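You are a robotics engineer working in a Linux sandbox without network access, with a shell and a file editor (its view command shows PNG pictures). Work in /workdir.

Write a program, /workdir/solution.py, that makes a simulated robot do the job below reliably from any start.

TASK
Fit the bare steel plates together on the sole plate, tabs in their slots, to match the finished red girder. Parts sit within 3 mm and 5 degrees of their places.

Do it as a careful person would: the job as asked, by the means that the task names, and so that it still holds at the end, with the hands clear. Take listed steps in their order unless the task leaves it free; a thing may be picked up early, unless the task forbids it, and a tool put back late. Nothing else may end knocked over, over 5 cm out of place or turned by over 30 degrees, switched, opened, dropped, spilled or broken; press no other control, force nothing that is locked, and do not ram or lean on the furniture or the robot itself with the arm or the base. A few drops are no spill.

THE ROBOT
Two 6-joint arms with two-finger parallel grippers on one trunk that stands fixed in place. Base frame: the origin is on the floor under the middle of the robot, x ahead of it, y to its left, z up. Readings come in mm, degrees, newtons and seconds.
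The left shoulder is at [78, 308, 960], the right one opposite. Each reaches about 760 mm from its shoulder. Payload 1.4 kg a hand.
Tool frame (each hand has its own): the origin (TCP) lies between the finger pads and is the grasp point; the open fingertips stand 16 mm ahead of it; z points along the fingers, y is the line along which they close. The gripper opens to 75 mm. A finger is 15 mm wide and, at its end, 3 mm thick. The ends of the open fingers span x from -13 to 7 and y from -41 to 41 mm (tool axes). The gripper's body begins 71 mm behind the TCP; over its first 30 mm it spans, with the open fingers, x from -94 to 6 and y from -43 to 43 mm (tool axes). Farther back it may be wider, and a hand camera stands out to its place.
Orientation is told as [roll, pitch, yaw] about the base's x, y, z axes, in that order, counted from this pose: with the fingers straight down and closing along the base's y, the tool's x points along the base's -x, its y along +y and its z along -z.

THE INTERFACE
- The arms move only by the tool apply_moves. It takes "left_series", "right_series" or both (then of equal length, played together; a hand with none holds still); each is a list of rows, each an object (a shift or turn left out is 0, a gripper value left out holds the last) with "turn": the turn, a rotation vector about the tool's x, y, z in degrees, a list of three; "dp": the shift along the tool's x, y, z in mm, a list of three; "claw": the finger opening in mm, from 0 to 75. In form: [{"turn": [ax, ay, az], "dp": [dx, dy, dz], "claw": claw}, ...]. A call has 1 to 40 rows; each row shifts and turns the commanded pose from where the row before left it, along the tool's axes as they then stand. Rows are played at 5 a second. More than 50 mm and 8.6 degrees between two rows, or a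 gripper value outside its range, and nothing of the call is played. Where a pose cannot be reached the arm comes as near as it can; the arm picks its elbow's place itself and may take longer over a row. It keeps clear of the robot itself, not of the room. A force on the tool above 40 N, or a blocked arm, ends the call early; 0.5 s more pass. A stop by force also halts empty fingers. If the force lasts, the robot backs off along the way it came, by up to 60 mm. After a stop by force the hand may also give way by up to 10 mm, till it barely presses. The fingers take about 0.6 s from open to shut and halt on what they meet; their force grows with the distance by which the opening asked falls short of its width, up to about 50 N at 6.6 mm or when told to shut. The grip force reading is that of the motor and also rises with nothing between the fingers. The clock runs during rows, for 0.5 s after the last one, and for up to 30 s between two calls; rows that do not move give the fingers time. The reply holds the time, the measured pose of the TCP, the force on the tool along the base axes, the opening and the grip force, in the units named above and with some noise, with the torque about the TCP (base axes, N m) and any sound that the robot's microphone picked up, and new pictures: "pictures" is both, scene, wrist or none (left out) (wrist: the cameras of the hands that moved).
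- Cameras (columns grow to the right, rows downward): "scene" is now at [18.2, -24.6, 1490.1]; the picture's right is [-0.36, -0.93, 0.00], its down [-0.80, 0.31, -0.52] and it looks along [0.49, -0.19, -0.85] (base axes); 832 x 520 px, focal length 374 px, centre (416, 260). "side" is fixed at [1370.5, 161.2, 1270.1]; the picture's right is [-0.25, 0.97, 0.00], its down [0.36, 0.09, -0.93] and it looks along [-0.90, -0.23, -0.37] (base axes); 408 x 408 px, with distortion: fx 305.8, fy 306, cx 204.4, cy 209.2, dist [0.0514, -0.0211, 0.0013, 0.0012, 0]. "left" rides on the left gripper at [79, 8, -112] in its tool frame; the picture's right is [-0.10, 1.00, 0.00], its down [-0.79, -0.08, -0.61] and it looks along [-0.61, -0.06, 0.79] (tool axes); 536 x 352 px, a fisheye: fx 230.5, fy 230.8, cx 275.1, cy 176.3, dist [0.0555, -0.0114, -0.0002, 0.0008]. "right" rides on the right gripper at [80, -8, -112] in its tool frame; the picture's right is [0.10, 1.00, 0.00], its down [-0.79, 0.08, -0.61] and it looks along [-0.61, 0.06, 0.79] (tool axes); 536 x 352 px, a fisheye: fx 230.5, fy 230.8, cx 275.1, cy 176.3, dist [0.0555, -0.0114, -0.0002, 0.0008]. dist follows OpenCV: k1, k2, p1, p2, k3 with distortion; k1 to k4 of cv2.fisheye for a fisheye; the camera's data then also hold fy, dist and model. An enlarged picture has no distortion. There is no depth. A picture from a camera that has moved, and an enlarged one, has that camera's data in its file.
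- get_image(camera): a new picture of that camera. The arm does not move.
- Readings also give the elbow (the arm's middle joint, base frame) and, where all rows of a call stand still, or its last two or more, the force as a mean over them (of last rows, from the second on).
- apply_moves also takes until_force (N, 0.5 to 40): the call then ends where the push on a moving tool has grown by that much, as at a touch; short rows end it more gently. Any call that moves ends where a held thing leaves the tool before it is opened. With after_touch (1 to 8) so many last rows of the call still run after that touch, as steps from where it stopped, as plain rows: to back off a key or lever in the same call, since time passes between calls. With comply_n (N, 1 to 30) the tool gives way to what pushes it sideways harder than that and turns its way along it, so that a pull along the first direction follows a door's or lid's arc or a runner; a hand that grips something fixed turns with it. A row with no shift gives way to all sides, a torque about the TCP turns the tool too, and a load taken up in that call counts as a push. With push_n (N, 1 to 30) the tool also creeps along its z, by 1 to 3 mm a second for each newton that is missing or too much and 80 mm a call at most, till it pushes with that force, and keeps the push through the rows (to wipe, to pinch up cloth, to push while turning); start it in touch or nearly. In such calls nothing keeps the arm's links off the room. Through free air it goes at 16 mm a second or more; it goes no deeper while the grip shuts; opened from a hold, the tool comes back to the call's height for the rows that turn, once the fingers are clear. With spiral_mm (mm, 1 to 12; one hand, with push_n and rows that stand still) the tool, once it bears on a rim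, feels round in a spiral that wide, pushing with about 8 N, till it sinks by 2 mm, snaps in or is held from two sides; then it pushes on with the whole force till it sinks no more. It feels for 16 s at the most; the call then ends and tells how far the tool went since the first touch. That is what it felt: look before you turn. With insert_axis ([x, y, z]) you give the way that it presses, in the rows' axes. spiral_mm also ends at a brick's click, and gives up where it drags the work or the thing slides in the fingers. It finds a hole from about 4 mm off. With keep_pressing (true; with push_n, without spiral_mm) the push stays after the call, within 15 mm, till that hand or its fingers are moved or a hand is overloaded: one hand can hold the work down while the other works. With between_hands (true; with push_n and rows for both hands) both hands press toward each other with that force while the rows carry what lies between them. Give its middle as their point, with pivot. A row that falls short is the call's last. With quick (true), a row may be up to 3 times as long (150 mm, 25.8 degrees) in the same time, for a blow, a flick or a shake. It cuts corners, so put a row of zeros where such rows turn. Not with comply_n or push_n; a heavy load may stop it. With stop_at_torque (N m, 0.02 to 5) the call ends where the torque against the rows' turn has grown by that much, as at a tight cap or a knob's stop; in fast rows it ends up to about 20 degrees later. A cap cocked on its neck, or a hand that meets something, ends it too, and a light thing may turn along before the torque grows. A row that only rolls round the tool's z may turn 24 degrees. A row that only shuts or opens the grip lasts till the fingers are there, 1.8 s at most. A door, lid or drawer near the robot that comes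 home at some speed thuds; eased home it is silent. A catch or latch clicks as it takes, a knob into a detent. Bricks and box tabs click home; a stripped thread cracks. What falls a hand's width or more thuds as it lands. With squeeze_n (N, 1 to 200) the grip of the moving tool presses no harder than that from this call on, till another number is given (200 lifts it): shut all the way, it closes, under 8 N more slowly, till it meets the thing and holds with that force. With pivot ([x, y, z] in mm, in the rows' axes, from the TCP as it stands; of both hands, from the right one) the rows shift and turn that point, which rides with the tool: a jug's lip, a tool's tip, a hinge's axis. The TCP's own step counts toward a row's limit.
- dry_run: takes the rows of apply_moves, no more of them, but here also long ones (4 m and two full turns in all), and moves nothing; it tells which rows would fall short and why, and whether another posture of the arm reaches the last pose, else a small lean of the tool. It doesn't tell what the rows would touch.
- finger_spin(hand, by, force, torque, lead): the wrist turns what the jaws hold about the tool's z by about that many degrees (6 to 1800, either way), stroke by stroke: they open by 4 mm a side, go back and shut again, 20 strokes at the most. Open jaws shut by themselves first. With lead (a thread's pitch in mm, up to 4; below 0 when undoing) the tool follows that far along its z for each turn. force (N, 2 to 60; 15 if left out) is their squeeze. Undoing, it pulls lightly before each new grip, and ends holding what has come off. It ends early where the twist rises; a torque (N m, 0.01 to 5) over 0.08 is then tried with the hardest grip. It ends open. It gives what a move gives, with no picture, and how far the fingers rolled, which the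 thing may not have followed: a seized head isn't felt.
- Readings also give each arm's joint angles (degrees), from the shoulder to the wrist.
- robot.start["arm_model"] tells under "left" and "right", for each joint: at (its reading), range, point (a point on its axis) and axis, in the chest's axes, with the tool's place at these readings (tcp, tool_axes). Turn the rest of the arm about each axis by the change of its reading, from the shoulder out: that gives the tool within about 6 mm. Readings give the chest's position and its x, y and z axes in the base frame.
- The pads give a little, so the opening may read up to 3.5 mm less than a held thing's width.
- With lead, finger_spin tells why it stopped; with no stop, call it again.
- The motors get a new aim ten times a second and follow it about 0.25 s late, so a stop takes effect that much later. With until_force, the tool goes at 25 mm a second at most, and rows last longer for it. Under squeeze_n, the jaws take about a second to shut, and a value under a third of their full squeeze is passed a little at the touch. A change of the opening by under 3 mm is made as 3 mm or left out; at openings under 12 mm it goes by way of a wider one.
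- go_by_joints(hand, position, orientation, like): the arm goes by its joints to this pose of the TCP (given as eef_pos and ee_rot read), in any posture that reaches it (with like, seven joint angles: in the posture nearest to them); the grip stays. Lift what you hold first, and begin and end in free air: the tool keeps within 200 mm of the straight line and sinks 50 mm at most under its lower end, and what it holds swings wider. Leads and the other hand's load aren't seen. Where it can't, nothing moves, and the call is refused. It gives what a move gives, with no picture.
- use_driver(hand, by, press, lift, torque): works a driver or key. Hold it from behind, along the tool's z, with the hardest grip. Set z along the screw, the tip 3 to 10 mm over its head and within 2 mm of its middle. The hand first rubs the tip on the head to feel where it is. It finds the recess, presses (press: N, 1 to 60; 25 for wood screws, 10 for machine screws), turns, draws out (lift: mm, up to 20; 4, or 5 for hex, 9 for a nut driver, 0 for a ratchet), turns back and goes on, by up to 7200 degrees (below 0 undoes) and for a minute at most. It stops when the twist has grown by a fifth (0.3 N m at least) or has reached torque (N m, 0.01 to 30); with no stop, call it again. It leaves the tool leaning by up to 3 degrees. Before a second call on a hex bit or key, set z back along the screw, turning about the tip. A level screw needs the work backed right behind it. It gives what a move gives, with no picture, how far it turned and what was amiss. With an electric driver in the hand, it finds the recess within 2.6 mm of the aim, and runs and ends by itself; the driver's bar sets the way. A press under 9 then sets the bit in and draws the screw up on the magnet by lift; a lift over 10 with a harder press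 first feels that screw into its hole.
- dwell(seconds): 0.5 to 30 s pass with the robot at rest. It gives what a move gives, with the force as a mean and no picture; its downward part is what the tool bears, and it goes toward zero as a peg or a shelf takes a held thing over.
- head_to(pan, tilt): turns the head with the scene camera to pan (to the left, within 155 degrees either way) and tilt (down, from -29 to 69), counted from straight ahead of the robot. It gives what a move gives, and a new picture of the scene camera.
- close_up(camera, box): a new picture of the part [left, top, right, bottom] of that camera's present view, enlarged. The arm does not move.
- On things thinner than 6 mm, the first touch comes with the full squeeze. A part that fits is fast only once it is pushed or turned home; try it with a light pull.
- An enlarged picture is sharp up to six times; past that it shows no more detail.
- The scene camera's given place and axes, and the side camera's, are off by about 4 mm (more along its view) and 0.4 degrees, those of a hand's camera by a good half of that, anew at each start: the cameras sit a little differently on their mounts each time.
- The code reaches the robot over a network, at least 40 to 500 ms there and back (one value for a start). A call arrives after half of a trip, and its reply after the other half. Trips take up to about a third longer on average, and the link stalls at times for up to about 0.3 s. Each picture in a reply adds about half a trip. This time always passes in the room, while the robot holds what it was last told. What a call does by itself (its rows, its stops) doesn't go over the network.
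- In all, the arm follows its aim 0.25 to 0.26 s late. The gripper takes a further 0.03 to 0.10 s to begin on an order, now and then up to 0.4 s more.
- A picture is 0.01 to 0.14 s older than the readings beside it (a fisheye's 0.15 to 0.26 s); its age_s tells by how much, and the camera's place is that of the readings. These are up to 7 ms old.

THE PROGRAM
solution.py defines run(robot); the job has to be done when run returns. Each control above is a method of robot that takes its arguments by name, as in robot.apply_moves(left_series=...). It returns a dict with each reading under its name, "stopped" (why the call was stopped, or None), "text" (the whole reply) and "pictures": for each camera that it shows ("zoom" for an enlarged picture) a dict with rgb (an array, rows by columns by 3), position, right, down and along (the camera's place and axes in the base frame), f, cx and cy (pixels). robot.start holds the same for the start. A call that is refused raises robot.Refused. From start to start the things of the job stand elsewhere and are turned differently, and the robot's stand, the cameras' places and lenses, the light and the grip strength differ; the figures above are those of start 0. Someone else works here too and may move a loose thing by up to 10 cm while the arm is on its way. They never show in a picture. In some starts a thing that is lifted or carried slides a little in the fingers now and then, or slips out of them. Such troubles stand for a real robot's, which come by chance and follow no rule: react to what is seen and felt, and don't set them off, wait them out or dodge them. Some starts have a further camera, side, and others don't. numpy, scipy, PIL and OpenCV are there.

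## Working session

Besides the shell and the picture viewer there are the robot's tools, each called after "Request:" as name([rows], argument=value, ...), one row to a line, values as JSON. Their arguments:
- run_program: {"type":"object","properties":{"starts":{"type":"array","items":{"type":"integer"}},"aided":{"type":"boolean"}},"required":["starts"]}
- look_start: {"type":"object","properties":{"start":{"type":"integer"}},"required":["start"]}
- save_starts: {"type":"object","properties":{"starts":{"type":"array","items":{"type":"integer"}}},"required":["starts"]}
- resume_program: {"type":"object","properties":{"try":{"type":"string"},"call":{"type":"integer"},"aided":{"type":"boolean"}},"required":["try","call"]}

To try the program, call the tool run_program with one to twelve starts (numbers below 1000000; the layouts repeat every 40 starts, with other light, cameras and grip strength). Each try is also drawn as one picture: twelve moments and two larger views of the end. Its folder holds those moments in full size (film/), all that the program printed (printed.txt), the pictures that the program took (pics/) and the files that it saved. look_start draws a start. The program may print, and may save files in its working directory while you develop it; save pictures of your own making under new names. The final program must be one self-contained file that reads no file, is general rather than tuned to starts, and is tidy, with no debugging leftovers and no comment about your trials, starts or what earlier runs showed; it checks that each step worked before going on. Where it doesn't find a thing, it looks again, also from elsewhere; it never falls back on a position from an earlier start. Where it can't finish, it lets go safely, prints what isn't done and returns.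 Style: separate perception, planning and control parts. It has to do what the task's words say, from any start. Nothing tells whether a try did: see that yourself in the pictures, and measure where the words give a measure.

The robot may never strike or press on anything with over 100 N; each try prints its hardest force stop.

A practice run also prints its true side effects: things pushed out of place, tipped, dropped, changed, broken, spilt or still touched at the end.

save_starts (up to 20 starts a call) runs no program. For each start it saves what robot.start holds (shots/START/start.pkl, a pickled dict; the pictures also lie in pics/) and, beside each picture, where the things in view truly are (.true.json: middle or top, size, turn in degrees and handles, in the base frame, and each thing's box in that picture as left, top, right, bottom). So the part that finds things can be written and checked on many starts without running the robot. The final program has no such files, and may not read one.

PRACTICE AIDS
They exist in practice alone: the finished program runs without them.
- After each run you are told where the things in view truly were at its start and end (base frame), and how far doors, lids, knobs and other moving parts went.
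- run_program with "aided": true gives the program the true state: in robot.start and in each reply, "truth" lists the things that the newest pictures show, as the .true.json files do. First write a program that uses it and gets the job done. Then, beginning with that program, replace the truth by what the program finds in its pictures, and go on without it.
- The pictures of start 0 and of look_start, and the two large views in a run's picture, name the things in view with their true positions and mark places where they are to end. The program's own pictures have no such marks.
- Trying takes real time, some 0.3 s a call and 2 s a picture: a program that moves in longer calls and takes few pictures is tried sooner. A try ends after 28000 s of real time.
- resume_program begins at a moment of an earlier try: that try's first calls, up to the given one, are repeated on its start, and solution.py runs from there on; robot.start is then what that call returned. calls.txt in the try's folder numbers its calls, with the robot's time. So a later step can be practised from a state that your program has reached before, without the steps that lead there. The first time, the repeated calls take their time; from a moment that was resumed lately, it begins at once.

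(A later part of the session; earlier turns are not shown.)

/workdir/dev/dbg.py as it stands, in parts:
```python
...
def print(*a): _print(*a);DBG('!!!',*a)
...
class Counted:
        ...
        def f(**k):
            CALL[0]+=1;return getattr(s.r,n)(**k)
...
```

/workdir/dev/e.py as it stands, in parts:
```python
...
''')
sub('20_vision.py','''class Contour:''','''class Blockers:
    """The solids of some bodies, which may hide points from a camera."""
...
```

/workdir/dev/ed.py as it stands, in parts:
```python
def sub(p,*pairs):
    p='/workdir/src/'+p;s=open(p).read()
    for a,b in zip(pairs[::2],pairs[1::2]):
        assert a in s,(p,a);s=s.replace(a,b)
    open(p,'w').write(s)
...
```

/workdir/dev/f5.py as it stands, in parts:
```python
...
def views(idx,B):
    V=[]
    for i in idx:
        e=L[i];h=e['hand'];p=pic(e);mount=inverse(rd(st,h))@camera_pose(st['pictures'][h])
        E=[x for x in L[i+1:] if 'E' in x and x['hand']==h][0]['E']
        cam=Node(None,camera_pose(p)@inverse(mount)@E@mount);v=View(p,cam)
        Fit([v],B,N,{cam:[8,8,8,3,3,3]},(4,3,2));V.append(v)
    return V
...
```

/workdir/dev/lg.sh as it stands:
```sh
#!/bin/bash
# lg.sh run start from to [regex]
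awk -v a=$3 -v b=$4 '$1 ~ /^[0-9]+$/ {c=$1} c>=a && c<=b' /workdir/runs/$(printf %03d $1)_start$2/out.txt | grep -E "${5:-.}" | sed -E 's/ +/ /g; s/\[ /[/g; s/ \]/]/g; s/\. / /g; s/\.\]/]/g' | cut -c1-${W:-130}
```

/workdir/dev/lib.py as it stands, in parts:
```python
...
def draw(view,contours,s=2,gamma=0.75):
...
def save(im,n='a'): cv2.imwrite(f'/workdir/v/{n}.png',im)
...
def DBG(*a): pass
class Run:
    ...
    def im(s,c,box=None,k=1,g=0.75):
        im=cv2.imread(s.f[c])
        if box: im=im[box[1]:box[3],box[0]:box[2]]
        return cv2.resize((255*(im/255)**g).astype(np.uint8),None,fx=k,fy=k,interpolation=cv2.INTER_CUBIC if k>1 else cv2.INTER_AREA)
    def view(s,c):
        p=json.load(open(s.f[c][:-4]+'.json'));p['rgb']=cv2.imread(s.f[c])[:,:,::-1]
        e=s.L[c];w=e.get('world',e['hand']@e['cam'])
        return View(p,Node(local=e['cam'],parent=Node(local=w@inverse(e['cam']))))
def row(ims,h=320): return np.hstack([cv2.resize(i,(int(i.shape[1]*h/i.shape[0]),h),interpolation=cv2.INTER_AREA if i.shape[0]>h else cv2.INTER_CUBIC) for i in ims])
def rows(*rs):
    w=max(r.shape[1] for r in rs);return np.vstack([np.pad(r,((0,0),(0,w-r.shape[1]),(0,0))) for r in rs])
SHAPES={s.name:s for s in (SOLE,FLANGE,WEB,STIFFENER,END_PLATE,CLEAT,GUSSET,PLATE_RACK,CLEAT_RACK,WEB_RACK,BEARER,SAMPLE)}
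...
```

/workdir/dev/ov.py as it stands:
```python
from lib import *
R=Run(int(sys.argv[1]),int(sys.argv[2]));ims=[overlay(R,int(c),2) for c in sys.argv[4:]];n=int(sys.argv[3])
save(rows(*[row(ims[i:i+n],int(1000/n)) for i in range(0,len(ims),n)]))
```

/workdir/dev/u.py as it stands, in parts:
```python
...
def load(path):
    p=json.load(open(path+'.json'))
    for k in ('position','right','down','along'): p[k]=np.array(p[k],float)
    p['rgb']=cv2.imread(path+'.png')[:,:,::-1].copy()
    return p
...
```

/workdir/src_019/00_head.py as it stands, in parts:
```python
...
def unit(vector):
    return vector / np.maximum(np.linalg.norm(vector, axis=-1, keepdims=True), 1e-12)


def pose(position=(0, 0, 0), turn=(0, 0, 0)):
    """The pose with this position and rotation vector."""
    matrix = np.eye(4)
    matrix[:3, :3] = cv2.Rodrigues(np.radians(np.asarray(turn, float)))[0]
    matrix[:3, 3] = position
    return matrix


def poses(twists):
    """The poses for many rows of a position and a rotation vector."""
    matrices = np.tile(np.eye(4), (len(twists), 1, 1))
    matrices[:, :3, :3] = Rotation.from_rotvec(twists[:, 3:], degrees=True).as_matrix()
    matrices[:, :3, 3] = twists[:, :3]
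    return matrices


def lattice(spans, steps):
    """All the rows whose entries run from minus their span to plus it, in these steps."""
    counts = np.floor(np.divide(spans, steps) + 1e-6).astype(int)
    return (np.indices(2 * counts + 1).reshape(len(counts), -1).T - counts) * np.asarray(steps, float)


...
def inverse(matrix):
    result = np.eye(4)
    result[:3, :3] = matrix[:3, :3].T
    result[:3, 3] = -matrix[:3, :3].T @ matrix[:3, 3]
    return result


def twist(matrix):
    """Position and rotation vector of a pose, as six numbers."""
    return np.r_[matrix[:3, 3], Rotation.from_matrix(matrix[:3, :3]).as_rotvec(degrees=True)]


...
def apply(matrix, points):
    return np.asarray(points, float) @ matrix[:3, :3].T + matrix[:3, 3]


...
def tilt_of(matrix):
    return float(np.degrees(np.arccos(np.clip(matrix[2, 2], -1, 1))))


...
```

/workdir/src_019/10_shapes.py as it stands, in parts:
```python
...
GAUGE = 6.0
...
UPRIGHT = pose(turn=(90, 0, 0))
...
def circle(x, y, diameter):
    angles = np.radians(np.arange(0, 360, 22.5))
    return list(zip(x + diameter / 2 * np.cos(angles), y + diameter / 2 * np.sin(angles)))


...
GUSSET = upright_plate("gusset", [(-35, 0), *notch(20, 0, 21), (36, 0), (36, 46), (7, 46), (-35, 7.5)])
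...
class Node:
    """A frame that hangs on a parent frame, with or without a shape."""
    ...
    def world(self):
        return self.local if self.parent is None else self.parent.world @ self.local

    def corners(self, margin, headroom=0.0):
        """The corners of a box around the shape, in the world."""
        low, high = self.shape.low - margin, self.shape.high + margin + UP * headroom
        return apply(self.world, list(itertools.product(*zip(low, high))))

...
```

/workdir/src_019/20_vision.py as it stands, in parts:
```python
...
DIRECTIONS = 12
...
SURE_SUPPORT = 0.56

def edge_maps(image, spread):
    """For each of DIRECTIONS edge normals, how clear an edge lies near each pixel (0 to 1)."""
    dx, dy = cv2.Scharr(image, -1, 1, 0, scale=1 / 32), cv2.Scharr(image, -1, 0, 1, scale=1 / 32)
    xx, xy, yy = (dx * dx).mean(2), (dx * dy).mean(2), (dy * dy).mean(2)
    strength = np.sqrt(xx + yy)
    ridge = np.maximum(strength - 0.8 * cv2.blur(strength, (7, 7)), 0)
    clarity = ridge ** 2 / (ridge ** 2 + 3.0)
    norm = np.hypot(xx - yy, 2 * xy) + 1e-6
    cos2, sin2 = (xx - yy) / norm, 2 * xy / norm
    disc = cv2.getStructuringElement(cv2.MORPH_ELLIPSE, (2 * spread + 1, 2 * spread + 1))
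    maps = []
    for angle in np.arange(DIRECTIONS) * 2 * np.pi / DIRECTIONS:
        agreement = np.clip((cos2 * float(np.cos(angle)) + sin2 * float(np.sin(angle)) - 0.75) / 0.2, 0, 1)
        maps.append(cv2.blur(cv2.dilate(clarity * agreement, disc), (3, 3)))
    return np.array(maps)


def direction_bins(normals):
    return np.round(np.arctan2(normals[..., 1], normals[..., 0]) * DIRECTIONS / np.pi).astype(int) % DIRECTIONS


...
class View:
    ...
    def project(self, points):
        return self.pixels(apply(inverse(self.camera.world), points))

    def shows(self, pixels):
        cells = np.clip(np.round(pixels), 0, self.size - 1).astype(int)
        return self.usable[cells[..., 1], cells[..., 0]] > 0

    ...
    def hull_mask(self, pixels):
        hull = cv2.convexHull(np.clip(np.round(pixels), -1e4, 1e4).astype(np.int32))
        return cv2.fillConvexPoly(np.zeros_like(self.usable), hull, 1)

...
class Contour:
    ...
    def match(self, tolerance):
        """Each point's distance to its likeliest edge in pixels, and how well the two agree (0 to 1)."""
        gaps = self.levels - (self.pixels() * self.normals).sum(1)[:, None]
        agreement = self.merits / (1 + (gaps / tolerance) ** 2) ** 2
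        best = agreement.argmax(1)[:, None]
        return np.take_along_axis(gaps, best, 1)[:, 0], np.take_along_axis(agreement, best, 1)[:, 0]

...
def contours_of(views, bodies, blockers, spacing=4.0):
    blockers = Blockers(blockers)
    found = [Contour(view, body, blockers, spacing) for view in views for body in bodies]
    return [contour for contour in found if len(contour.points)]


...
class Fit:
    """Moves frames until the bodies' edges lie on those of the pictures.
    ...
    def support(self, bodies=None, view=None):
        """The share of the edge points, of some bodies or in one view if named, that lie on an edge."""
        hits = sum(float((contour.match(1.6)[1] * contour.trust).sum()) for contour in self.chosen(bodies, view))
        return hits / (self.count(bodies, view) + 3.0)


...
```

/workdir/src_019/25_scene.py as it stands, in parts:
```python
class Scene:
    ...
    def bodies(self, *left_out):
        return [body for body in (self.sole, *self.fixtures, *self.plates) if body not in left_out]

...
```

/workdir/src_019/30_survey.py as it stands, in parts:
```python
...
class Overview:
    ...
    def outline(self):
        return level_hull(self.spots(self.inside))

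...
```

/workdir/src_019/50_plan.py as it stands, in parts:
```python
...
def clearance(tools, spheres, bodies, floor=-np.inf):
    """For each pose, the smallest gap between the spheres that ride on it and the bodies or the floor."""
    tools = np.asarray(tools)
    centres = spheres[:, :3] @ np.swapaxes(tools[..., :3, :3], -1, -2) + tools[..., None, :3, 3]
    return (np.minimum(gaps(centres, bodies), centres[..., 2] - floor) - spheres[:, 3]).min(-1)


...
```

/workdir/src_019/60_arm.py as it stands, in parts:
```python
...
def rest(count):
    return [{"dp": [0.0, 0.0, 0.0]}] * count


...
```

```bash
cd /workdir && W=170 bash dev/lg.sh 19 25 28 34 '^[0-9]+ [lr] |=====|!!!'; W=150 bash dev/lg.sh 19 25 40 113 '^[0-9]+ [lr] |=====|!!!' | head -60
```

```text
29 l [541.3 21.6 757.3 0.2 -27.9 -4.3] err [-0.3 0.9 -1.6 0.2 0.1 0.1] F [-2.5, 1.5, 0.7] w 16.0 
31 l [541.9 21.4 758.2 -0.2 -28 -4.4] err [0 0.5 -1.2 -0.1 -0 0] F [1.3, -1.4, 1.7] w 12.4 
33 l [524.1 -8.2 758.7 -0.1 -27.9 -9.4] err [-1.6 -0.2 0.7 0 0 0.2] F [1.1, 0.4, -1.7] w 12.4 stopped in row 14 (left hand): the arm was blocked; the commanded pose is no
!!! Trouble: stopped in row 14 (left hand): the arm was blocked; the commanded pose is now the measured one.
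34 l [523.7 -9 758.9 -0.3 -27.9 -9.5] err [0.2 0 0.2 -0.2 -0 -0] F [0.2, 0.0, -0.1] w 12.4 
44 l [229.3 457.4 974.9 -3 -28.9 -11.1] err [1.1 1.1 -4.1 -0.4 -0.1 0.1] F [1.1, 1.0, 1.0] w 17.5 
45 l [528.5 8.9 817.1 -0.9 -28.4 -9] err [-0.5 -3 3.4 -0.9 -0.4 -0.2] F [-1.6, 1.6, -0.6] w 17.5 
47 l [528.4 11.9 769.4 0.3 -27.9 -8.6] err [-0.5 -0.2 -1.6 0.3 0.1 0.2] F [-1.0, 0.1, -0.3] w 17.5 
49 l [527.6 9.9 768.8 0.2 -28 -9.3] err [-0.3 -0.6 -2.1 0.2 -0 -0.2] F [0.1, -0.1, -0.4] w 17.5 
51 l [529.7 11.5 767.1 -0.3 -28.2 -8.9] err [1.8 1.2 8.3 -0.3 -0.2 0.2] F [-2.0, 1.2, 2.5] w 17.5 
53 l [532 10.6 767.1 -0.6 -28.6 -8.8] err [2.1 -0 8.4 -0.2 -0.3 0.2] F [-1.8, 1.4, 4.4] w 17.5 
54 l [535.8 8 767 -1.1 -29.6 -8.4] err [4.2 -1.7 8.4 -0.6 -1 0.5] F [-1.2, 0.6, 5.2] w 17.5 
55 l [535.5 7.4 768.2 -1.1 -29.6 -8.2] err [6.4 -4.5 -2.4 -1.2 -1.6 0.8] F [1.1, -0.2, 0.4] w 17.5 
57 l [528.6 11.1 767.8 0.3 -28.2 -9.1] err [-0.3 -1.1 -3.2 0.3 -0.2 -0.2] F [1.0, -0.5, -0.1] w 17.5 
59 l [527.2 12.6 767.6 0.4 -27.5 -9.4] err [-1.2 1.5 -3.5 0.4 0.5 -0.4] F [0.6, -0.2, -0.6] w 17.5 
61 l [526.1 12.5 769.5 0.2 -27.5 -9.1] err [-2 2 -1.5 0.2 0.5 -0] F [0.4, -1.2, -0.3] w 17.5 
63 l [529.4 10.3 766.9 -0.2 -28.1 -8.9] err [1.2 -0.2 8.1 -0.2 -0.1 0.2] F [-0.1, 0.5, 2.4] w 17.5 
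65 l [531.6 9 767.3 -0.4 -28.7 -8.9] err [2.3 -0.3 8.6 -0.2 -0.5 0.2] F [-1.1, 0.4, 4.1] w 17.5 
66 l [534.5 7.2 767.1 -0.7 -29.5 -8.5] err [3.5 -0.9 8.4 -0.4 -0.8 0.5] F [-3.4, 2.3, 5.9] w 17.5 
67 l [534.6 7.3 768.2 -0.7 -29.5 -8.5] err [6.3 -3 -2.5 -0.8 -1.5 0.7] F [1.5, -1.5, 1.0] w 17.3 
69 l [527.6 12.6 767.6 0 -27.6 -9.2] err [-0.3 2.1 -3.4 0 0.4 -0] F [-0.6, 0.0, 0.4] w 17.3 
71 l [524.4 13.7 768 0.6 -27 -9.4] err [-4.4 2 -3.1 0.6 1 -0.4] F [-0.7, 0.8, 0.8] w 17.5 
73 l [526.5 12.7 768.2 0.3 -27.5 -9.2] err [-2.8 0.7 -2.9 0.4 0.5 -0.2] F [1.4, -0.3, 0.6] w 17.5 
75 l [530.5 9.8 767.1 -0.4 -28.6 -8.8] err [1.6 -1.5 8.4 -0.4 -0.6 0.3] F [-1.5, 1.3, 2.1] w 17.5 
77 l [531.7 8 767.3 -0.5 -28.9 -8.9] err [1.1 -0.9 8.5 -0.1 -0.2 -0] F [-2.1, 2.4, 6.0] w 17.5 
78 l [534 6.4 766.7 -0.8 -29.6 -8.8] err [2.2 -1.7 8 -0.3 -0.7 0.2] F [-4.4, 1.4, 6.7] w 17.5 
79 l [533.8 7.6 767.8 -0.9 -29.4 -8.6] err [5.3 -2.8 -3 -0.9 -1.4 0.6] F [-2.9, 1.1, 2.2] w 17.3 
81 l [530.9 10.7 768.3 -0.3 -28.3 -8.8] err [2.7 0.2 -2.6 -0.3 -0.3 0.5] F [0.7, -1.0, 0.6] w 17.3 
83 l [527.2 13 767.9 0.3 -27.7 -9.4] err [-1.9 1.3 -3.1 0.3 0.3 -0.4] F [1.4, -0.7, -0.2] w 17.5 
85 l [525.3 13.4 769 0.6 -27.2 -9.4] err [-4 1.2 -2.1 0.6 0.8 -0.4] F [0.8, 0.2, -0.3] w 17.5 
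87 l [528.4 11 766.7 0.2 -27.8 -9.4] err [-0.5 -0.3 7.8 0.2 0.1 -0.3] F [-2.4, 1.2, 3.2] w 17.5 
89 l [530.5 9.8 767.1 0.1 -28.5 -9.4] err [1.9 -0.7 8.3 -0.1 -0.5 -0] F [-1.5, 1.7, 6.2] w 17.3 
90 l [532.7 9.8 767 0.1 -28.9 -9.2] err [2.2 -0 8.2 0 -0.4 0.2] F [-0.9, 1.2, 6.4] w 17.3 
!!! Trouble: the fingers do not get around the sole plate.
91 l [534 7.6 769.5 -0.1 -29.4 -9.1] err [1.3 -2.1 2.5 -0.3 -0.5 0.1] F [0.2, 0.4, 0.8] w 17.5 
92 l [534.9 5.3 805.3 -0.7 -29.9 -9] err [0.4 -3.1 0.9 -0.6 -0.5 0.1] F [0.2, -0.9, -0.5] w 17.5 
93 l [228 457.2 975.6 -3.1 -28.9 -11.1] err [1.6 1.5 -3.7 -0.6 -0.3 0.2] F [1.2, 0.3, -0.2] w 17.5 
===== stroke left (-123.75, -28, 0) 8 [-123.8 -22.6 17.9 0 -36 -90] [519.2 38.7 740.6 0 -0 76.6]
100 l [227.8 457.1 975.5 -3.2 -28.9 -11.1] err [1.4 1.4 -3.8 -0.7 -0.3 0.2] F [0.2, -0.4, 0.1] w 17.5 
101 l [528.1 2.4 817.2 -0.9 -36.3 -8.7] err [0.8 -2.7 3.7 -0.9 -0.3 0.1] F [-1.4, 0.4, 0.8] w 17.5 
103 l [525.5 4.3 769.6 0.1 -35.9 -9.1] err [-1.6 -1.1 -0.4 0.1 0.1 -0.2] F [-1.0, 1.5, 0.9] w 17.5 
105 l [526.1 4.4 769.6 0.2 -35.9 -8.9] err [-0.5 -0.5 -0.5 0.2 0.1 0.1] F [-1.0, 1.3, 0.0] w 17.5 
107 l [527.2 4.2 760.3 -0.2 -36.3 -8.8] err [1 -0.3 1.9 -0.2 -0.3 0.3] F [-0.3, 0.9, 1.3] w 17.5 
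109 l [526.3 4.1 757.5 -0.1 -36 -8.8] err [-0.2 0.2 -1.2 0.1 0.1 0] F [0.0, -0.6, 0.8] w 17.5 
110 l [526.5 5 757.1 -0.1 -36.2 -9.2] err [0.1 1 -1.5 0.2 -0.1 -0.4] F [-2.3, 2.0, 1.1] w 12.2 
112 l [516.8 -34.1 758.5 -0.4 -36 -11.8] err [-5.1 -6 1 -0.3 0.1 -0.9] F [0.8, -0.9, -0.9] w 12.4 stopped in row 16 (left hand): the arm was blocked; 
!!! Trouble: stopped in row 16 (left hand): the arm was blocked; the commanded pose is now the measured one.
113 l [516.4 -34.7 758.6 -0.5 -36 -11.8] err [0.2 0.1 0.1 -0.1 -0 0.1] F [0.5, -1.1, -2.0] w 12.4 
```

```bash
cd /workdir && sed -n 110,185p src/55_site.py
```

```text
            tables.setdefault(shape, []).append(np.min(by_arm, axis=0))
        return sum(np.min([sum(row[i] for row, i in zip(table, order))
                           for order in itertools.permutations(range(len(table)))], axis=0) for table in tables.values())

    def costs(self, sites):
        """How hard it is to build at each site, plus a little for its distance from where the sole plate lay."""
        return end_distances(sites, self.origin[None])[:, 0] / 50 + np.hstack([
            np.minimum(self.one_way_costs(batch), self.one_way_costs(batch @ HALF_TURN))
            for batch in np.array_split(sites, len(sites) // 300 + 1)])

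    def prospects(self, sites):
        """For each site, the cost of a good site nearby and of the way there."""
        return (self.target_costs + end_distances(sites, self.targets) / 5).min(1)

    def hand_is_clear(self, sites, grasp):
        spheres = hand_spheres(grasp.opening)
        spheres[spheres[:, 2] < -15, 3] += 5
        bodies = self.scene.bodies(self.scene.sole)
        return clearance(sites @ grasp.tool, spheres, bodies, self.scene.bench_height - 2).min() > 2

    def strokes_from(self, site, previous=None):
        for point, grasps in sole_grasps().items():
            holds = [(grasp.cost + 2 * reach_costs(calibration, site @ grasp.tool, 12), side, grasp)
                     for grasp in grasps for side, calibration in self.calibrations.items()
                     if calibration.slack(site @ grasp.tool) > 8 and self.hand_is_clear(site, grasp)]
            holds.sort(key=lambda hold: hold[0])
            for relief in (8, 0) if holds else ():
                paths = site @ stroke_table(point, relief)
                wanted = np.logical_and.accumulate(self.is_free(paths), 1)
                for cost, side, grasp in holds:
                    reached = np.logical_and.accumulate(self.calibrations[side].slack(paths @ grasp.tool) > 8, 1)
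                    for heading, step in np.argwhere(wanted & reached):
                        yield Stroke(side, grasp, point, relief, paths[heading, :step + 1], previous, cost)
                    wanted &= ~reached

    def promising(self, strokes, grain, count):
        """The strokes with the best prospects, no two of which end within about grain of each other."""
        ends = np.array([stroke.path[-1] for stroke in strokes])
        ratings = np.hstack([self.prospects(batch) for batch in np.array_split(ends, len(ends) // 1000 + 1)])
        order = np.argsort(ratings + [stroke.cost for stroke in strokes])
        cells = np.round(np.c_[ends[order, :2, 3], 125 * ends[order, :2, 0]] / grain)
        chosen = (strokes[i] for i in order[np.sort(np.unique(cells, axis=0, return_index=True)[1])][:10 * count])
        return list(itertools.islice((s for s in chosen if self.hand_is_clear(s.path[::-4], s.grasp)), count))

    def next_stroke(self):
        """The first stroke of the best plan, or None if the sole plate is best left where it is."""
        site = self.scene.sole.local
        best, best_cost = None, self.costs(site[None])[0]
        DBG('now',best_cost,'target',self.target_costs[0],twist(self.targets[0]))
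        beam = [None]
        for depth in range(1, 6):
            if best_cost < self.target_costs[0] + (STROKE_COST + 1) * depth:
                break
            strokes = [after for before in beam for after in self.strokes_from(before.path[-1] if before else site, before)]
            if not strokes:
                break
            finalists = self.promising(strokes, 5, 100)
            for stroke, cost in zip(finalists, self.costs(np.array([site] + [s.path[-1] for s in finalists]))[1:]):
                if stroke.cost + cost < best_cost:
                    best, best_cost = stroke.first, stroke.cost + cost
            DBG('depth',depth,best_cost)
            beam = self.promising(strokes, 25, 12)
        return best

    def better_way_round(self):
        """The sole plate's pose, with its two like ends named so that building is easiest."""
        sites = np.array(equivalents(SOLE, self.scene.sole.local))
        return sites[self.one_way_costs(sites).argmin()]
```

```bash
cd /workdir && W=150 bash dev/lg.sh 19 25 36 52 'look|confirm|====='; W=150 bash dev/lg.sh 19 25 93 104 'look|confirm|====='; cd dev; python3 ov.py 19 25 2 48 104
```

```text
 confirm sole plate [-9.7 3 -0 0 -0 -4.5] 0.50
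 confirm stiffener [-0.2 0 -0.1 -0.1 0.1 -0] 0.77
 confirm end plate [0.1 0.1 -0.1 0 -0.2 -0] 0.74
 confirm stiffener [-0 0.1 -0.2 -0 -0 -0.1] 0.80
 confirm stiffener [-0 0.1 -0.2 -0.1 0.1 -0] 0.81
 confirm end plate [0.1 0.2 -0.4 -0 -0 -0] 0.77
 confirm gusset [-0 -0 -0.1 -0.1 0.1 -0.1] 0.78
 confirm cleat [0 0 -0.2 0 -0 -0] 0.70
 confirm cleat [0 0 -0.1 -0 0 0] 0.73
 confirm gusset [-0.1 0.1 -0.1 0.1 0.2 -0.1] 0.78
 confirm web [-0.1 -0 -0.2 0.1 0.1 -0] 0.76
 confirm flange plate [0 0 -0.5 0.8 0 -0] 0.92
===== stroke left (-123.75, -28, 0) 8 [-123.8 -23.2 18.2 0 -28 -90] [519.6 34.9 740.5 0 0 76.2]
46 look [1 0.2 -1 0 -0.2 0.1] [0.1 0 0 -0] 0.53 0.44 603 156
46 look [-1 7.7 3.7 0.2 0.7 0.1] [-0.2 -0.2 0 -0.1] 0.45 0.43 605 185
46 look [1 0.2 -1 0 -0.2 0.1] [0.1 -0 0 -0] 0.53 0.44 603 156
46 look [-1.1 7.7 3.8 0.2 0.7 0.1] [-0.2 -0.2 0 -0.1] 0.45 0.44 603 184
46 look [1 0.3 -1 0 -0.2 0.1] [0.1 0 0 -0] 0.53 0.44 602 155
46 look [-1.1 7.7 3.8 0.2 0.7 0.1] [-0.2 -0.2 0 -0.1] 0.45 0.44 603 183
46 look [1 0.2 -1 0 -0.2 0.1] [0.1 -0 0 -0] 0.53 0.43 605 158
46 look [-1 7.7 3.6 0.2 0.6 0.1] [-0.2 -0.2 0 -0] 0.45 0.43 606 187
48 look [-1.1 -1.5 -0.3 0.1 0.2 -0.2] [0.1 -0.1 0 -0] 0.56 0.53 511 286
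48 look [1.3 10.8 -0.6 0.6 0.1 -0.1] [-0.2 -0.2 0 0] 0.48 0.56 528 316
48 look [-1.1 -1.5 -0.3 0.1 0.2 -0.2] [0 -0.1 0 -0] 0.56 0.53 510 285
48 look [1.3 10.8 -0.5 0.6 0.1 -0.1] [-0.2 -0.2 0 0] 0.48 0.56 532 320
48 look [-1.1 -1.4 -0.3 0.1 0.2 -0.2] [0 -0.1 0 -0] 0.56 0.54 503 278
48 look [1.3 10.8 -0.6 0.6 0.1 -0.1] [-0.2 -0.2 0 0] 0.48 0.55 533 321
48 look [-1.1 -1.4 -0.3 0.1 0.2 -0.2] [0.1 -0.1 0 -0] 0.56 0.54 509 284
48 look [1.3 10.8 -0.6 0.6 0.1 -0.1] [-0.2 -0.2 0 0] 0.48 0.55 532 320
50 look [0.3 1.2 -0.2 0 0.1 0.1] [-0 -0.1 0 -0] 0.58 0.58 482 260
52 look [0.6 -0 0.4 -0 -0 0] [0 -0.1 0 0] 0.56 0.55 476 259
52 look [0.6 -0 0.4 -0 -0 0] [0 -0.1 0 0] 0.57 0.56 471 254
 confirm sole plate [-7.4 1 -0 0 0 0.2] 0.55
 confirm stiffener [0.1 0.1 -0.1 0 -0 0] 0.76
 confirm end plate [0.1 0 -0.1 0 0 -0] 0.74
 confirm stiffener [-0 -0 -0.1 -0.1 0.1 -0] 0.80
 confirm stiffener [0 -0 -0.1 -0.1 0.1 -0] 0.81
 confirm end plate [0.2 0.2 -0.3 -0 -0 -0] 0.78
 confirm gusset [0.1 -0.1 -0.2 0 0 -0] 0.78
 confirm cleat [0.1 -0.1 -0.2 -0 0 -0] 0.70
 confirm cleat [0 -0.1 -0.1 0 0 0] 0.72
 confirm gusset [-0.1 -0 -0.1 0.1 0.3 -0] 0.77
 confirm web [-0.1 -0.1 -0.1 0 0 -0] 0.76
 confirm flange plate [0 -0 -0.1 -0 0 -0] 0.92
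===== stroke left (-123.75, -28, 0) 8 [-123.8 -22.6 17.9 0 -36 -90] [519.2 38.7 740.6 0 -0 76.6]
102 look [-0.5 -0.1 -0.9 0.1 0 0.1] [0.4 -0.1 0 -0] 0.55 0.43 663 154
102 look [1.9 12 -2.2 0.3 -0.5 0.1] [0.2 0.2 -0 -0.1] 0.48 0.72 621 170
104 look [-0.6 2.8 -1 0 0.4 -0] [0.1 0 -0 -0] 0.53 0.69 520 271
```

View /workdir/v/a.png

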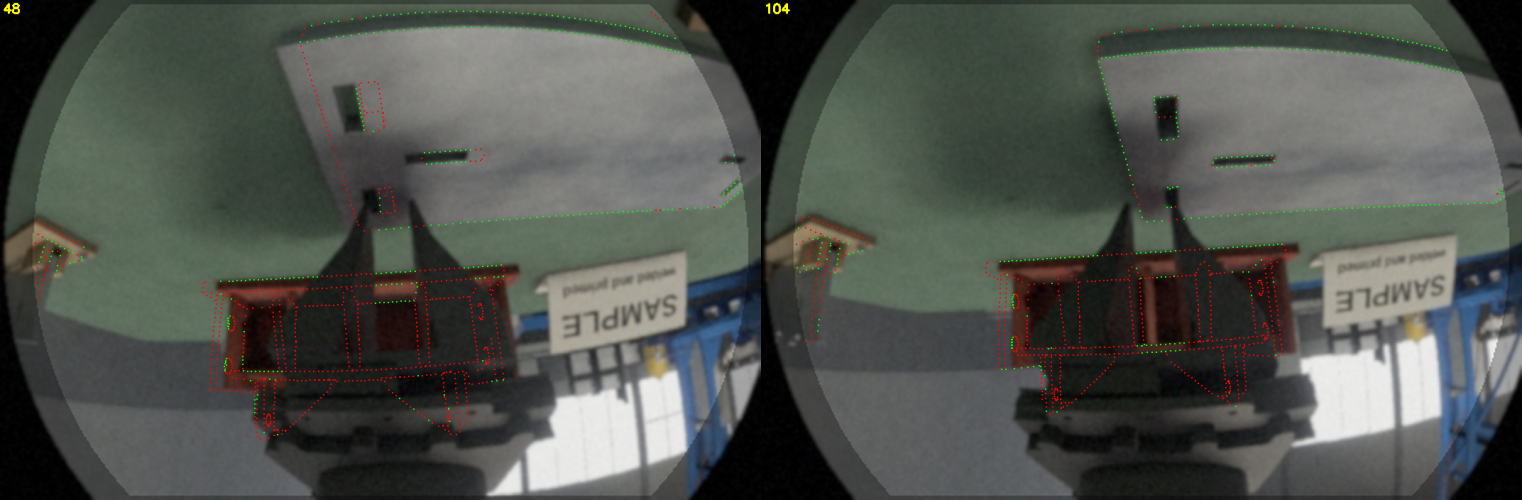

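```bash
cd /workdir/dev && python3 - <<'E'
from lib import *
ims=[]
for n,s,a,b in ((19,20,317,330),(19,29,254,266)):
    R=Run(n,s)
    print([(c,R.f[c].split('_')[-1][:-4],cv2.imread(R.f[c]).shape[:2]) for c in sorted(R.f) if a<=c<=b])
    c=[c for c in sorted(R.f) if a<=c<=b]
    ims.append(row([R.im(c[0],(150,60,700,420)),R.im(c[1]),R.im(c[2])],330))
save(rows(*ims))
E
grep -E 'DROP|LOST' /workdir/runs/018_start{22,41}/out.txt; cat /workdir/runs/019_start20/pics/$(ls /workdir/runs/019_start20/pics | grep zoom.json | head -1)
```

```text
[(322, 'scene', (520, 832)), (323, 'zoom', (520, 832)), (324, 'zoom', (520, 832)), (325, 'zoom', (520, 832)), (326, 'scene', (520, 832)), (327, 'zoom', (520, 832)), (328, 'zoom', (520, 832)), (329, 'scene', (520, 832)), (330, 'zoom', (520, 832))]
[(259, 'scene', (520, 832)), (260, 'zoom', (520, 832)), (261, 'zoom', (520, 832)), (262, 'zoom', (520, 832)), (263, 'zoom', (520, 832)), (264, 'scene', (520, 832)), (265, 'zoom', (520, 832)), (266, 'zoom', (520, 832))]
/workdir/runs/018_start22/out.txt:DROP 61 end plate
/workdir/runs/018_start22/out.txt:LOST
/workdir/runs/018_start22/out.txt:DROP 308 stiffener
/workdir/runs/018_start22/out.txt:LOST
/workdir/runs/018_start41/out.txt:DROP 161 gusset
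/workdir/runs/018_start41/out.txt:DROP 252 web
/workdir/runs/018_start41/out.txt:LOST
{"position": [25.7, 0.1, 1493.3], "right": [0.0015, -1.0, 0.0], "down": [-0.8294, -0.0012, -0.5587], "along": [0.5587, 0.0008, -0.8294], "f": 1612.2, "cx": 426.2, "cy": 767.8, "age_s": 0.033}
```

View /workdir/v/a.png

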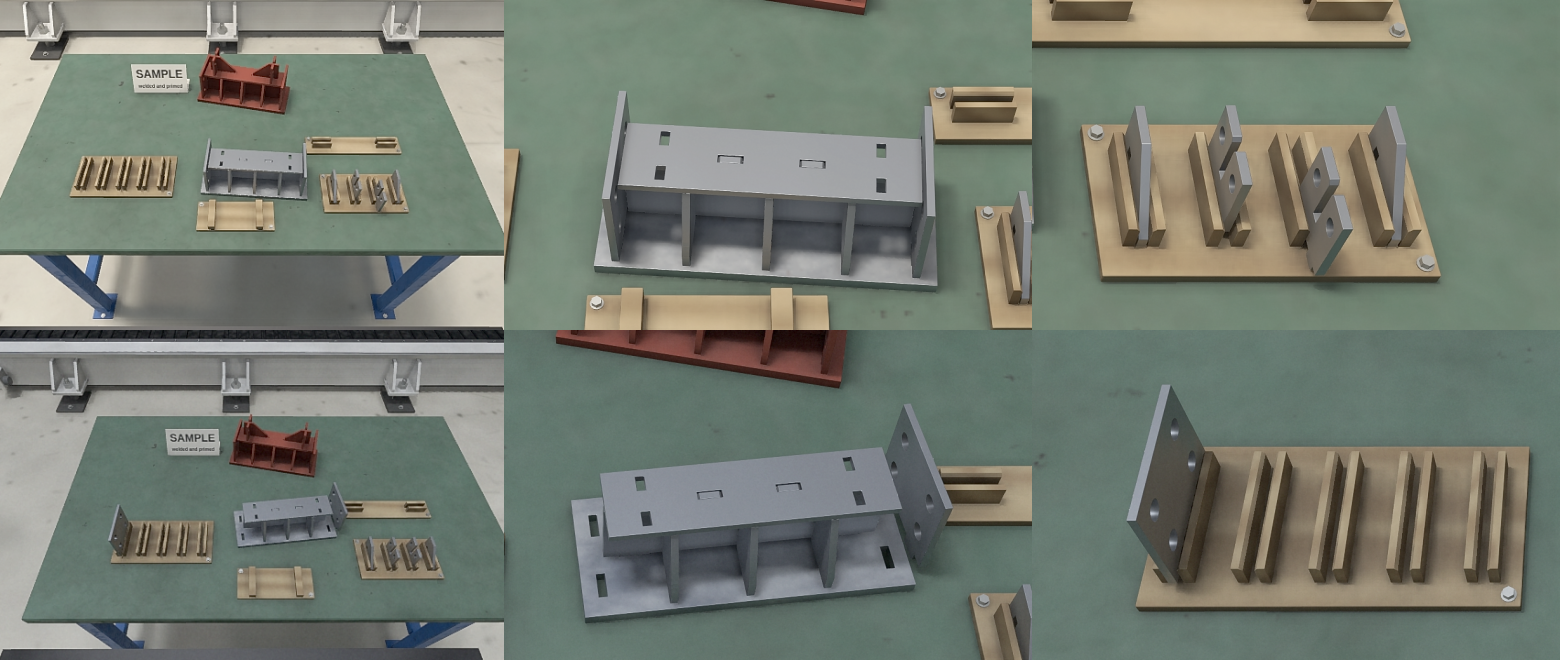

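```bash
cd /workdir && cat runs/01[6789]_*/out.txt | grep confirm | awk '{print $2, $NF}' | sort -k1,1 -k2,2n | awk '{a[$1]=a[$1]" "$2} END{for(k in a) print k, substr(a[k],1,170)}'
cat > src/28_hunt.py <<'E'
# ---------------------------------------------------------------------------
# Perception: looking for a plate that may lie in any attitude
# ---------------------------------------------------------------------------

CHANCE = 0.35  # an edge point that agrees less than this with the picture counts against a pose


def steel_mask(image):
    """Where a picture, most of which shows the bench, has the colour of bare steel."""
    red, green, blue = np.log(cv2.GaussianBlur(image, (0, 0), 1.2) + 5).transpose(2, 0, 1)
    bench = green - red > np.percentile(green - red, 75)
    redness, blueness = [tint - np.median(tint[bench]) for tint in (red - green, blue - green)]
    return (redness > 0.08) & (redness < 0.55) & (blueness > 0.02)


@functools.cache
def attitudes(shape):
    """Turns of a plate that cover all the ways in which it may lie, and the millimetres between them."""
    step = 5 if shape.high[0] > 100 else 9
    angles = [(yaw, lean, spin) for lean in range(-90, 91, step) for spin in range(0, 360, step)
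              for yaw in np.arange(0, 360 if shape is GUSSET else 180, step / max(np.cos(np.radians(lean)), 0.01))]
    turns = poses(np.c_[np.zeros((len(angles), 3)), Rotation.from_euler("ZXY", angles, True).as_rotvec(True)])
    turns = turns @ UPRIGHT @ pose(turn=-twist(shape.frames[0])[3:])
    low = np.abs(turns[:, 2, :3]) @ (shape.high - shape.low) < 136
    return turns[low] @ pose(-shape.middle), np.radians(step) * np.linalg.norm(shape.high - shape.low) / 6


class Clues:
    """The edges of steel in a view that none of the known bodies accounts for."""

    def __init__(self, view, known, region, shape):
        self.view, self.shape = view, shape
        self.distance = np.linalg.norm(region.mean(0) - view.camera.world[:3, 3])
        self.scale = view.focal[0] / apply(inverse(view.camera.world), region.mean(0))[2]
        self.cell = max(2, round(attitudes(shape)[1] * self.scale))
        self.steel = steel_mask(view.image)
        explained = np.zeros((DIRECTIONS, *view.usable.shape), bool)
        for contour in contours_of([view], known, known, spacing=2):
            columns, rows = np.round(contour.pixels()).astype(int).T
            explained[direction_bins(contour.normals), rows, columns] = True
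        self.open = ~ndimage.maximum_filter(explained, (3, 7, 7), mode="wrap")
        self.open &= ndimage.maximum_filter(self.steel, 5) & (view.usable & view.hull_mask(view.project(region)) > 0)
        self.maps = edge_maps(view.image, self.cell, self.open)
        prism = shape.prisms[0]
        rim = np.flatnonzero(shape.normals[:, 0] @ prism.frame[:3, 2] > 0.9)
        rim = rim[::len(rim) // 70 + 1]
        self.normal, self.tangents = prism.frame[:3, 2], shape.tangents[rim]
        self.rim = shape.points[rim] - self.normal * prism.half

    def outlines(self, places):
        """For each pose of the plate, the pixels of its near face's rim, their direction bins and their weights."""
        relative = inverse(self.view.camera.world) @ places
        turns, shifts = np.swapaxes(relative[:, :3, :3], 1, 2), relative[:, None, :3, 3]
        facing = -(unit(shifts) * (self.normal @ turns)[:, None]).sum(-1, keepdims=True)
        points = (self.rim + np.sign(facing) * self.normal * GAUGE / 2) @ turns + shifts
        pixels = self.view.pixels(points)
        along = self.view.pixels(points + self.tangents @ turns) - pixels
        weights = np.linalg.norm(along, axis=-1) / self.scale * np.minimum(0.5 + 1.5 * np.abs(facing[..., 0]), 1)
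        return pixels, direction_bins(along[..., ::-1] * (-1, 1)), weights

    def scores(self, places):
        pixels, bins, weights = self.outlines(places)
        cells = np.clip(np.round(pixels), 0, self.view.size - 1).astype(int)
        return ((self.maps[bins, cells[..., 1], cells[..., 0]] - CHANCE) * weights * self.view.shows(pixels)).sum(1)

    def rays(self, pixels):
        flat = (pixels - self.view.centre) / self.view.focal
        return unit(np.insert(flat, 2, 1, axis=-1)) @ self.view.camera.world[:3, :3].T

    def hot_spots(self):
        """The pixels around which most of the clues lie."""
        radius = self.scale * np.linalg.norm(self.shape.high - self.shape.low) / 2
        heat = cv2.GaussianBlur(self.maps.max(0), (0, 0), radius / 2, borderType=cv2.BORDER_CONSTANT)
        least = max(heat.max() / 3, 0.03)
        for _ in range(3):
            _, warmth, _, spot = cv2.minMaxLoc(heat)
            if warmth > least:
                yield np.array(spot)
            cv2.circle(heat, spot, int(1.2 * radius), 0, -1)

    def guesses(self, spot, count=300, reach=12):
        """The poses that look most like the clues around a pixel, at no particular distance from the camera."""
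        eye, ray, pad = self.view.camera.world[:3, 3], self.rays(spot), 2 * reach + 1
        coarse = np.pad((255 * self.maps[:, ::self.cell, ::self.cell]).astype(np.uint8), ((0, 0), (pad, pad), (pad, pad)))
        windows = np.lib.stride_tricks.sliding_window_view(coarse, (pad, pad), (1, 2))
        places = pose(eye + ray * self.distance) @ attitudes(self.shape)[0]
        scores, shifts = [], []
        for batch in np.array_split(places, len(places) // 50):
            pixels, bins, weights = self.outlines(batch)
            cells = np.clip(np.round(pixels / self.cell) + reach + 1, 0, np.array(windows.shape[2:0:-1]) - 1).astype(int)
            matches = windows[bins, cells[..., 1], cells[..., 0]].reshape(*bins.shape, -1)
            table = (weights[:, None].astype(np.float32) @ matches.astype(np.float32))[:, 0] / 255
            scores += list(table.max(1) - CHANCE * weights.sum(1))
            shifts += list(table.argmax(1))
        best = np.argsort(scores)[-count:]
        rays = self.rays(spot + self.cell * lattice((reach, reach), 1)[np.array(shifts)[best], ::-1])
        return pose(eye) @ poses(np.c_[0 * rays, np.degrees(np.cross(ray, rays))]) @ pose(-eye) @ places[best]


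def hunt(views, plate, scene, region):
    """Looks for a plate within a region's corners. Gives its pose, or None if it is not clearly seen at rest."""
    shape, known, trial = plate.shape, scene.bodies(plate), Node(plate.shape)
    spheres = np.c_[shape.outline, np.zeros(len(shape.outline))]
    witnesses = [Clues(view, known, region, shape) for view in views]

    def candidates(clues, spot):
        """The best of a view's guesses, each at the distance that suits the other views and the things around."""
        guesses = clues.guesses(spot)
        rays = guesses[:, :3] @ np.r_[shape.middle, 1] - clues.view.camera.world[:3, 3]
        lowest = (guesses[:, 2, :3] @ shape.outline.T).min(1) + guesses[:, 2, 3] - scene.bench_height
        places = np.repeat(guesses[None], 30, 0)
        places[..., :3, 3] += (3 * np.arange(30)[:, None] - lowest)[..., None] * rays / rays[:, 2:]
        places = places.reshape(-1, 4, 4)
        scores = sum(np.maximum(witness.scores(places), 0) for witness in witnesses) - places[:, 2, 3] / 100
        best = np.argsort(-scores)[:1500]
        scores = scores[best] - np.maximum(np.abs(clearance(places[best], spheres[::2], known, scene.bench_height)) - 2, 0)
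        chosen = []
        for place in places[best[np.argsort(-scores)]]:
            if len(chosen) < 6 and all(np.abs(place - other)[:3] .max(0) @ (25, 25, 25, 1) > 20 for other in chosen):
                chosen.append(place)
        return chosen

    def fitted(place):
        trial.local = place
        fit = Fit(views, [trial], known + [trial], {trial: (6, 6, 6, 8, 8, 8)}, (10, 7, 4, 3, 2))
        gain = 0.0
        for contour in fit.contours:
            clues = witnesses[views.index(contour.view)]
            columns, rows = np.clip(np.round(contour.pixels()), 0, contour.view.size - 1).astype(int).T
            new = clues.open[direction_bins(contour.normals), rows, columns]
            gain += (np.minimum(contour.match(1.6)[1] - CHANCE, new) * contour.trust).sum()
        gap = abs(clearance(trial.local, spheres, known, scene.bench_height))
        return gain / (1 + max(gap - 2, 0) / 10), max(fit.support(view=view) for view in views), trial.local

    results = [fitted(place) for clues in witnesses for spot in clues.hot_spots() for place in candidates(clues, spot)]
    results.sort(key=lambda result: -result[0])
    DBG('   hunt',shape.name,len(views),*['%.0f %.2f %s'%(r[0],r[1],np.r_[apply(r[2],shape.middle),tilt_of(r[2])].round()) for r in results[:3]])
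    if results and results[0][0] > 15 and results[0][1] > SURE_SUPPORT:
        return results[0][2]
    return None


E
cd dev; python3 - <<'E'
from ed import *
sub('20_vision.py','def edge_maps(image, spread):','def edge_maps(image, spread, masks=(1,) * DIRECTIONS):',
'for angle in np.arange(DIRECTIONS) * 2 * np.pi / DIRECTIONS:','for angle, mask in zip(np.arange(DIRECTIONS) * 2 * np.pi / DIRECTIONS, masks):','clarity * agreement, disc','clarity * agreement * mask, disc')
E
cat > f1.py <<'E'
import lib
from lib import *
lib.DBG=print
def job_at(R,c):
    class U(pickle.Unpickler):
        def persistent_load(s,i): return None if i in('robot','none') else getattr(lib,i[6:]) if i.startswith('class ') else SHAPES[i]
    ks=sorted(int(f.split('ck_')[1][:-4]) for f in glob.glob(R.d+'/ck_*.pkl'))
    return U(open(R.d+'/ck_%d.pkl'%max(k for k in ks if k<=c),'rb')).load()
if __name__=='__main__':
  ims=[]
  for n,s,cs,name,src,at in ((19,20,[324],'cleat',(500,-315),(470,-315)),(19,29,[260],'end plate',(450,150),(485,-254)),(18,22,[310],'stiffener',None,None),(18,41,[254],'web',(500,-240),(500,-240))):
    R=Run(n,s);sc=job_at(R,cs[0]).scene;V=[R.view(c) for c in cs]
    if src is None:
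        T=[e for k,e in R.L.items() if k<cs[0] and e['tag']=='move' and e['reply']['stopped']][-1];src=at=T['reply'][T['hand']+'_eef_pos'][:2]
    P=[p for p in sc.plates if p.shape.name==name];p=([p for p in P if p.parent.shape is None] or [min(P,key=lambda p:abs(p.world[1,3]-src[1]))])[0]
    region=lattice((150,150,50),(150,150,50))+(*at,790)
    t=time.time();T=hunt(V,p,sc,region);print(time.time()-t)
    C=Clues(V[0],sc.bodies(p),region,p.shape)
    b=Node(p.shape,T);F=Fit(V,[b],sc.bodies(p)+[b],{},(2,))
    ims.append(row([draw(V[0],F.contours,1),np.dstack([C.steel*90,C.maps.max(0)*255,C.maps.max(0)*255]).astype(np.uint8)],240))
  save(rows(row(ims[:2],240),row(ims[2:],240)))
E
python3 f1.py
```

```text
flange  0.84 0.85 0.85 0.85 0.86 0.86 0.86 0.86 0.86 0.88 0.88 0.88 0.88 0.88 0.89 0.89 0.92 0.92 0.92
end  0.12 0.20 0.20 0.21 0.21 0.23 0.25 0.25 0.26 0.26 0.28 0.28 0.29 0.29 0.29 0.30 0.31 0.31 0.31 0.31 0.31 0.31 0.32 0.33 0.33 0.69 0.69 0.69 0.69 0.69 0.69 0.71 0.71 0.72
web  0.14 0.75 0.76 0.76 0.76 0.83
stiffener  0.15 0.45 0.46 0.57 0.58 0.61 0.62 0.73 0.74 0.74 0.75 0.75 0.75 0.75 0.76 0.76 0.76 0.76 0.76 0.76 0.76 0.77 0.77 0.77 0.77 0.77 0.77 0.80 0.80 0.80 0.80 0.81 0.81 0.81
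gusset  0.74 0.76 0.77 0.77 0.77 0.77 0.78 0.78 0.78 0.78 0.78 0.78 0.78 0.78 0.79 0.79 0.79 0.79 0.79 0.79 0.79 0.79 0.79 0.79 0.79 0.80 0.80 0.80 0.80 0.80 0.80 0.80 0.80 0.80
cleat  0.16 0.16 0.16 0.16 0.17 0.17 0.17 0.17 0.18 0.18 0.21 0.24 0.34 0.34 0.34 0.34 0.36 0.36 0.37 0.37 0.37 0.37 0.38 0.39 0.69 0.69 0.70 0.70 0.70 0.70 0.71 0.71 0.71 0.72
sole  0.11 0.32 0.39 0.50 0.55 0.58 0.59 0.62 0.64 0.65 0.65 0.65 0.65 0.66 0.66 0.66 0.67 0.68 0.69 0.70 0.70 0.70 0.70 0.70 0.70 0.71 0.71 0.73 0.73 0.73 0.73 0.74 0.74 0.74
   hunt cleat 1 74 0.75 [ 471. -315.  778.    0.] 74 0.82 [ 477. -319.  770.    0.] 13 0.47 [ 471. -309.  779.  106.]
3.2671265602111816
   hunt end plate 1 75 0.69 [ 525. -245.  786.    0.] 74 0.70 [ 526. -245.  784.    0.] 34 0.51 [ 524. -244.  797.  180.]
3.126721143722534
   hunt stiffener 1 43 0.77 [377. 157. 769. 106.] 41 0.83 [388. 162. 749. 104.] 40 0.85 [388. 162. 748. 104.]
2.3036563396453857
   hunt web 1 122 0.81 [ 462. -252.  776.    0.] 30 0.57 [ 468. -245.  801.   34.] 17 0.54 [ 475. -262.  790.  146.]
4.448893308639526
```

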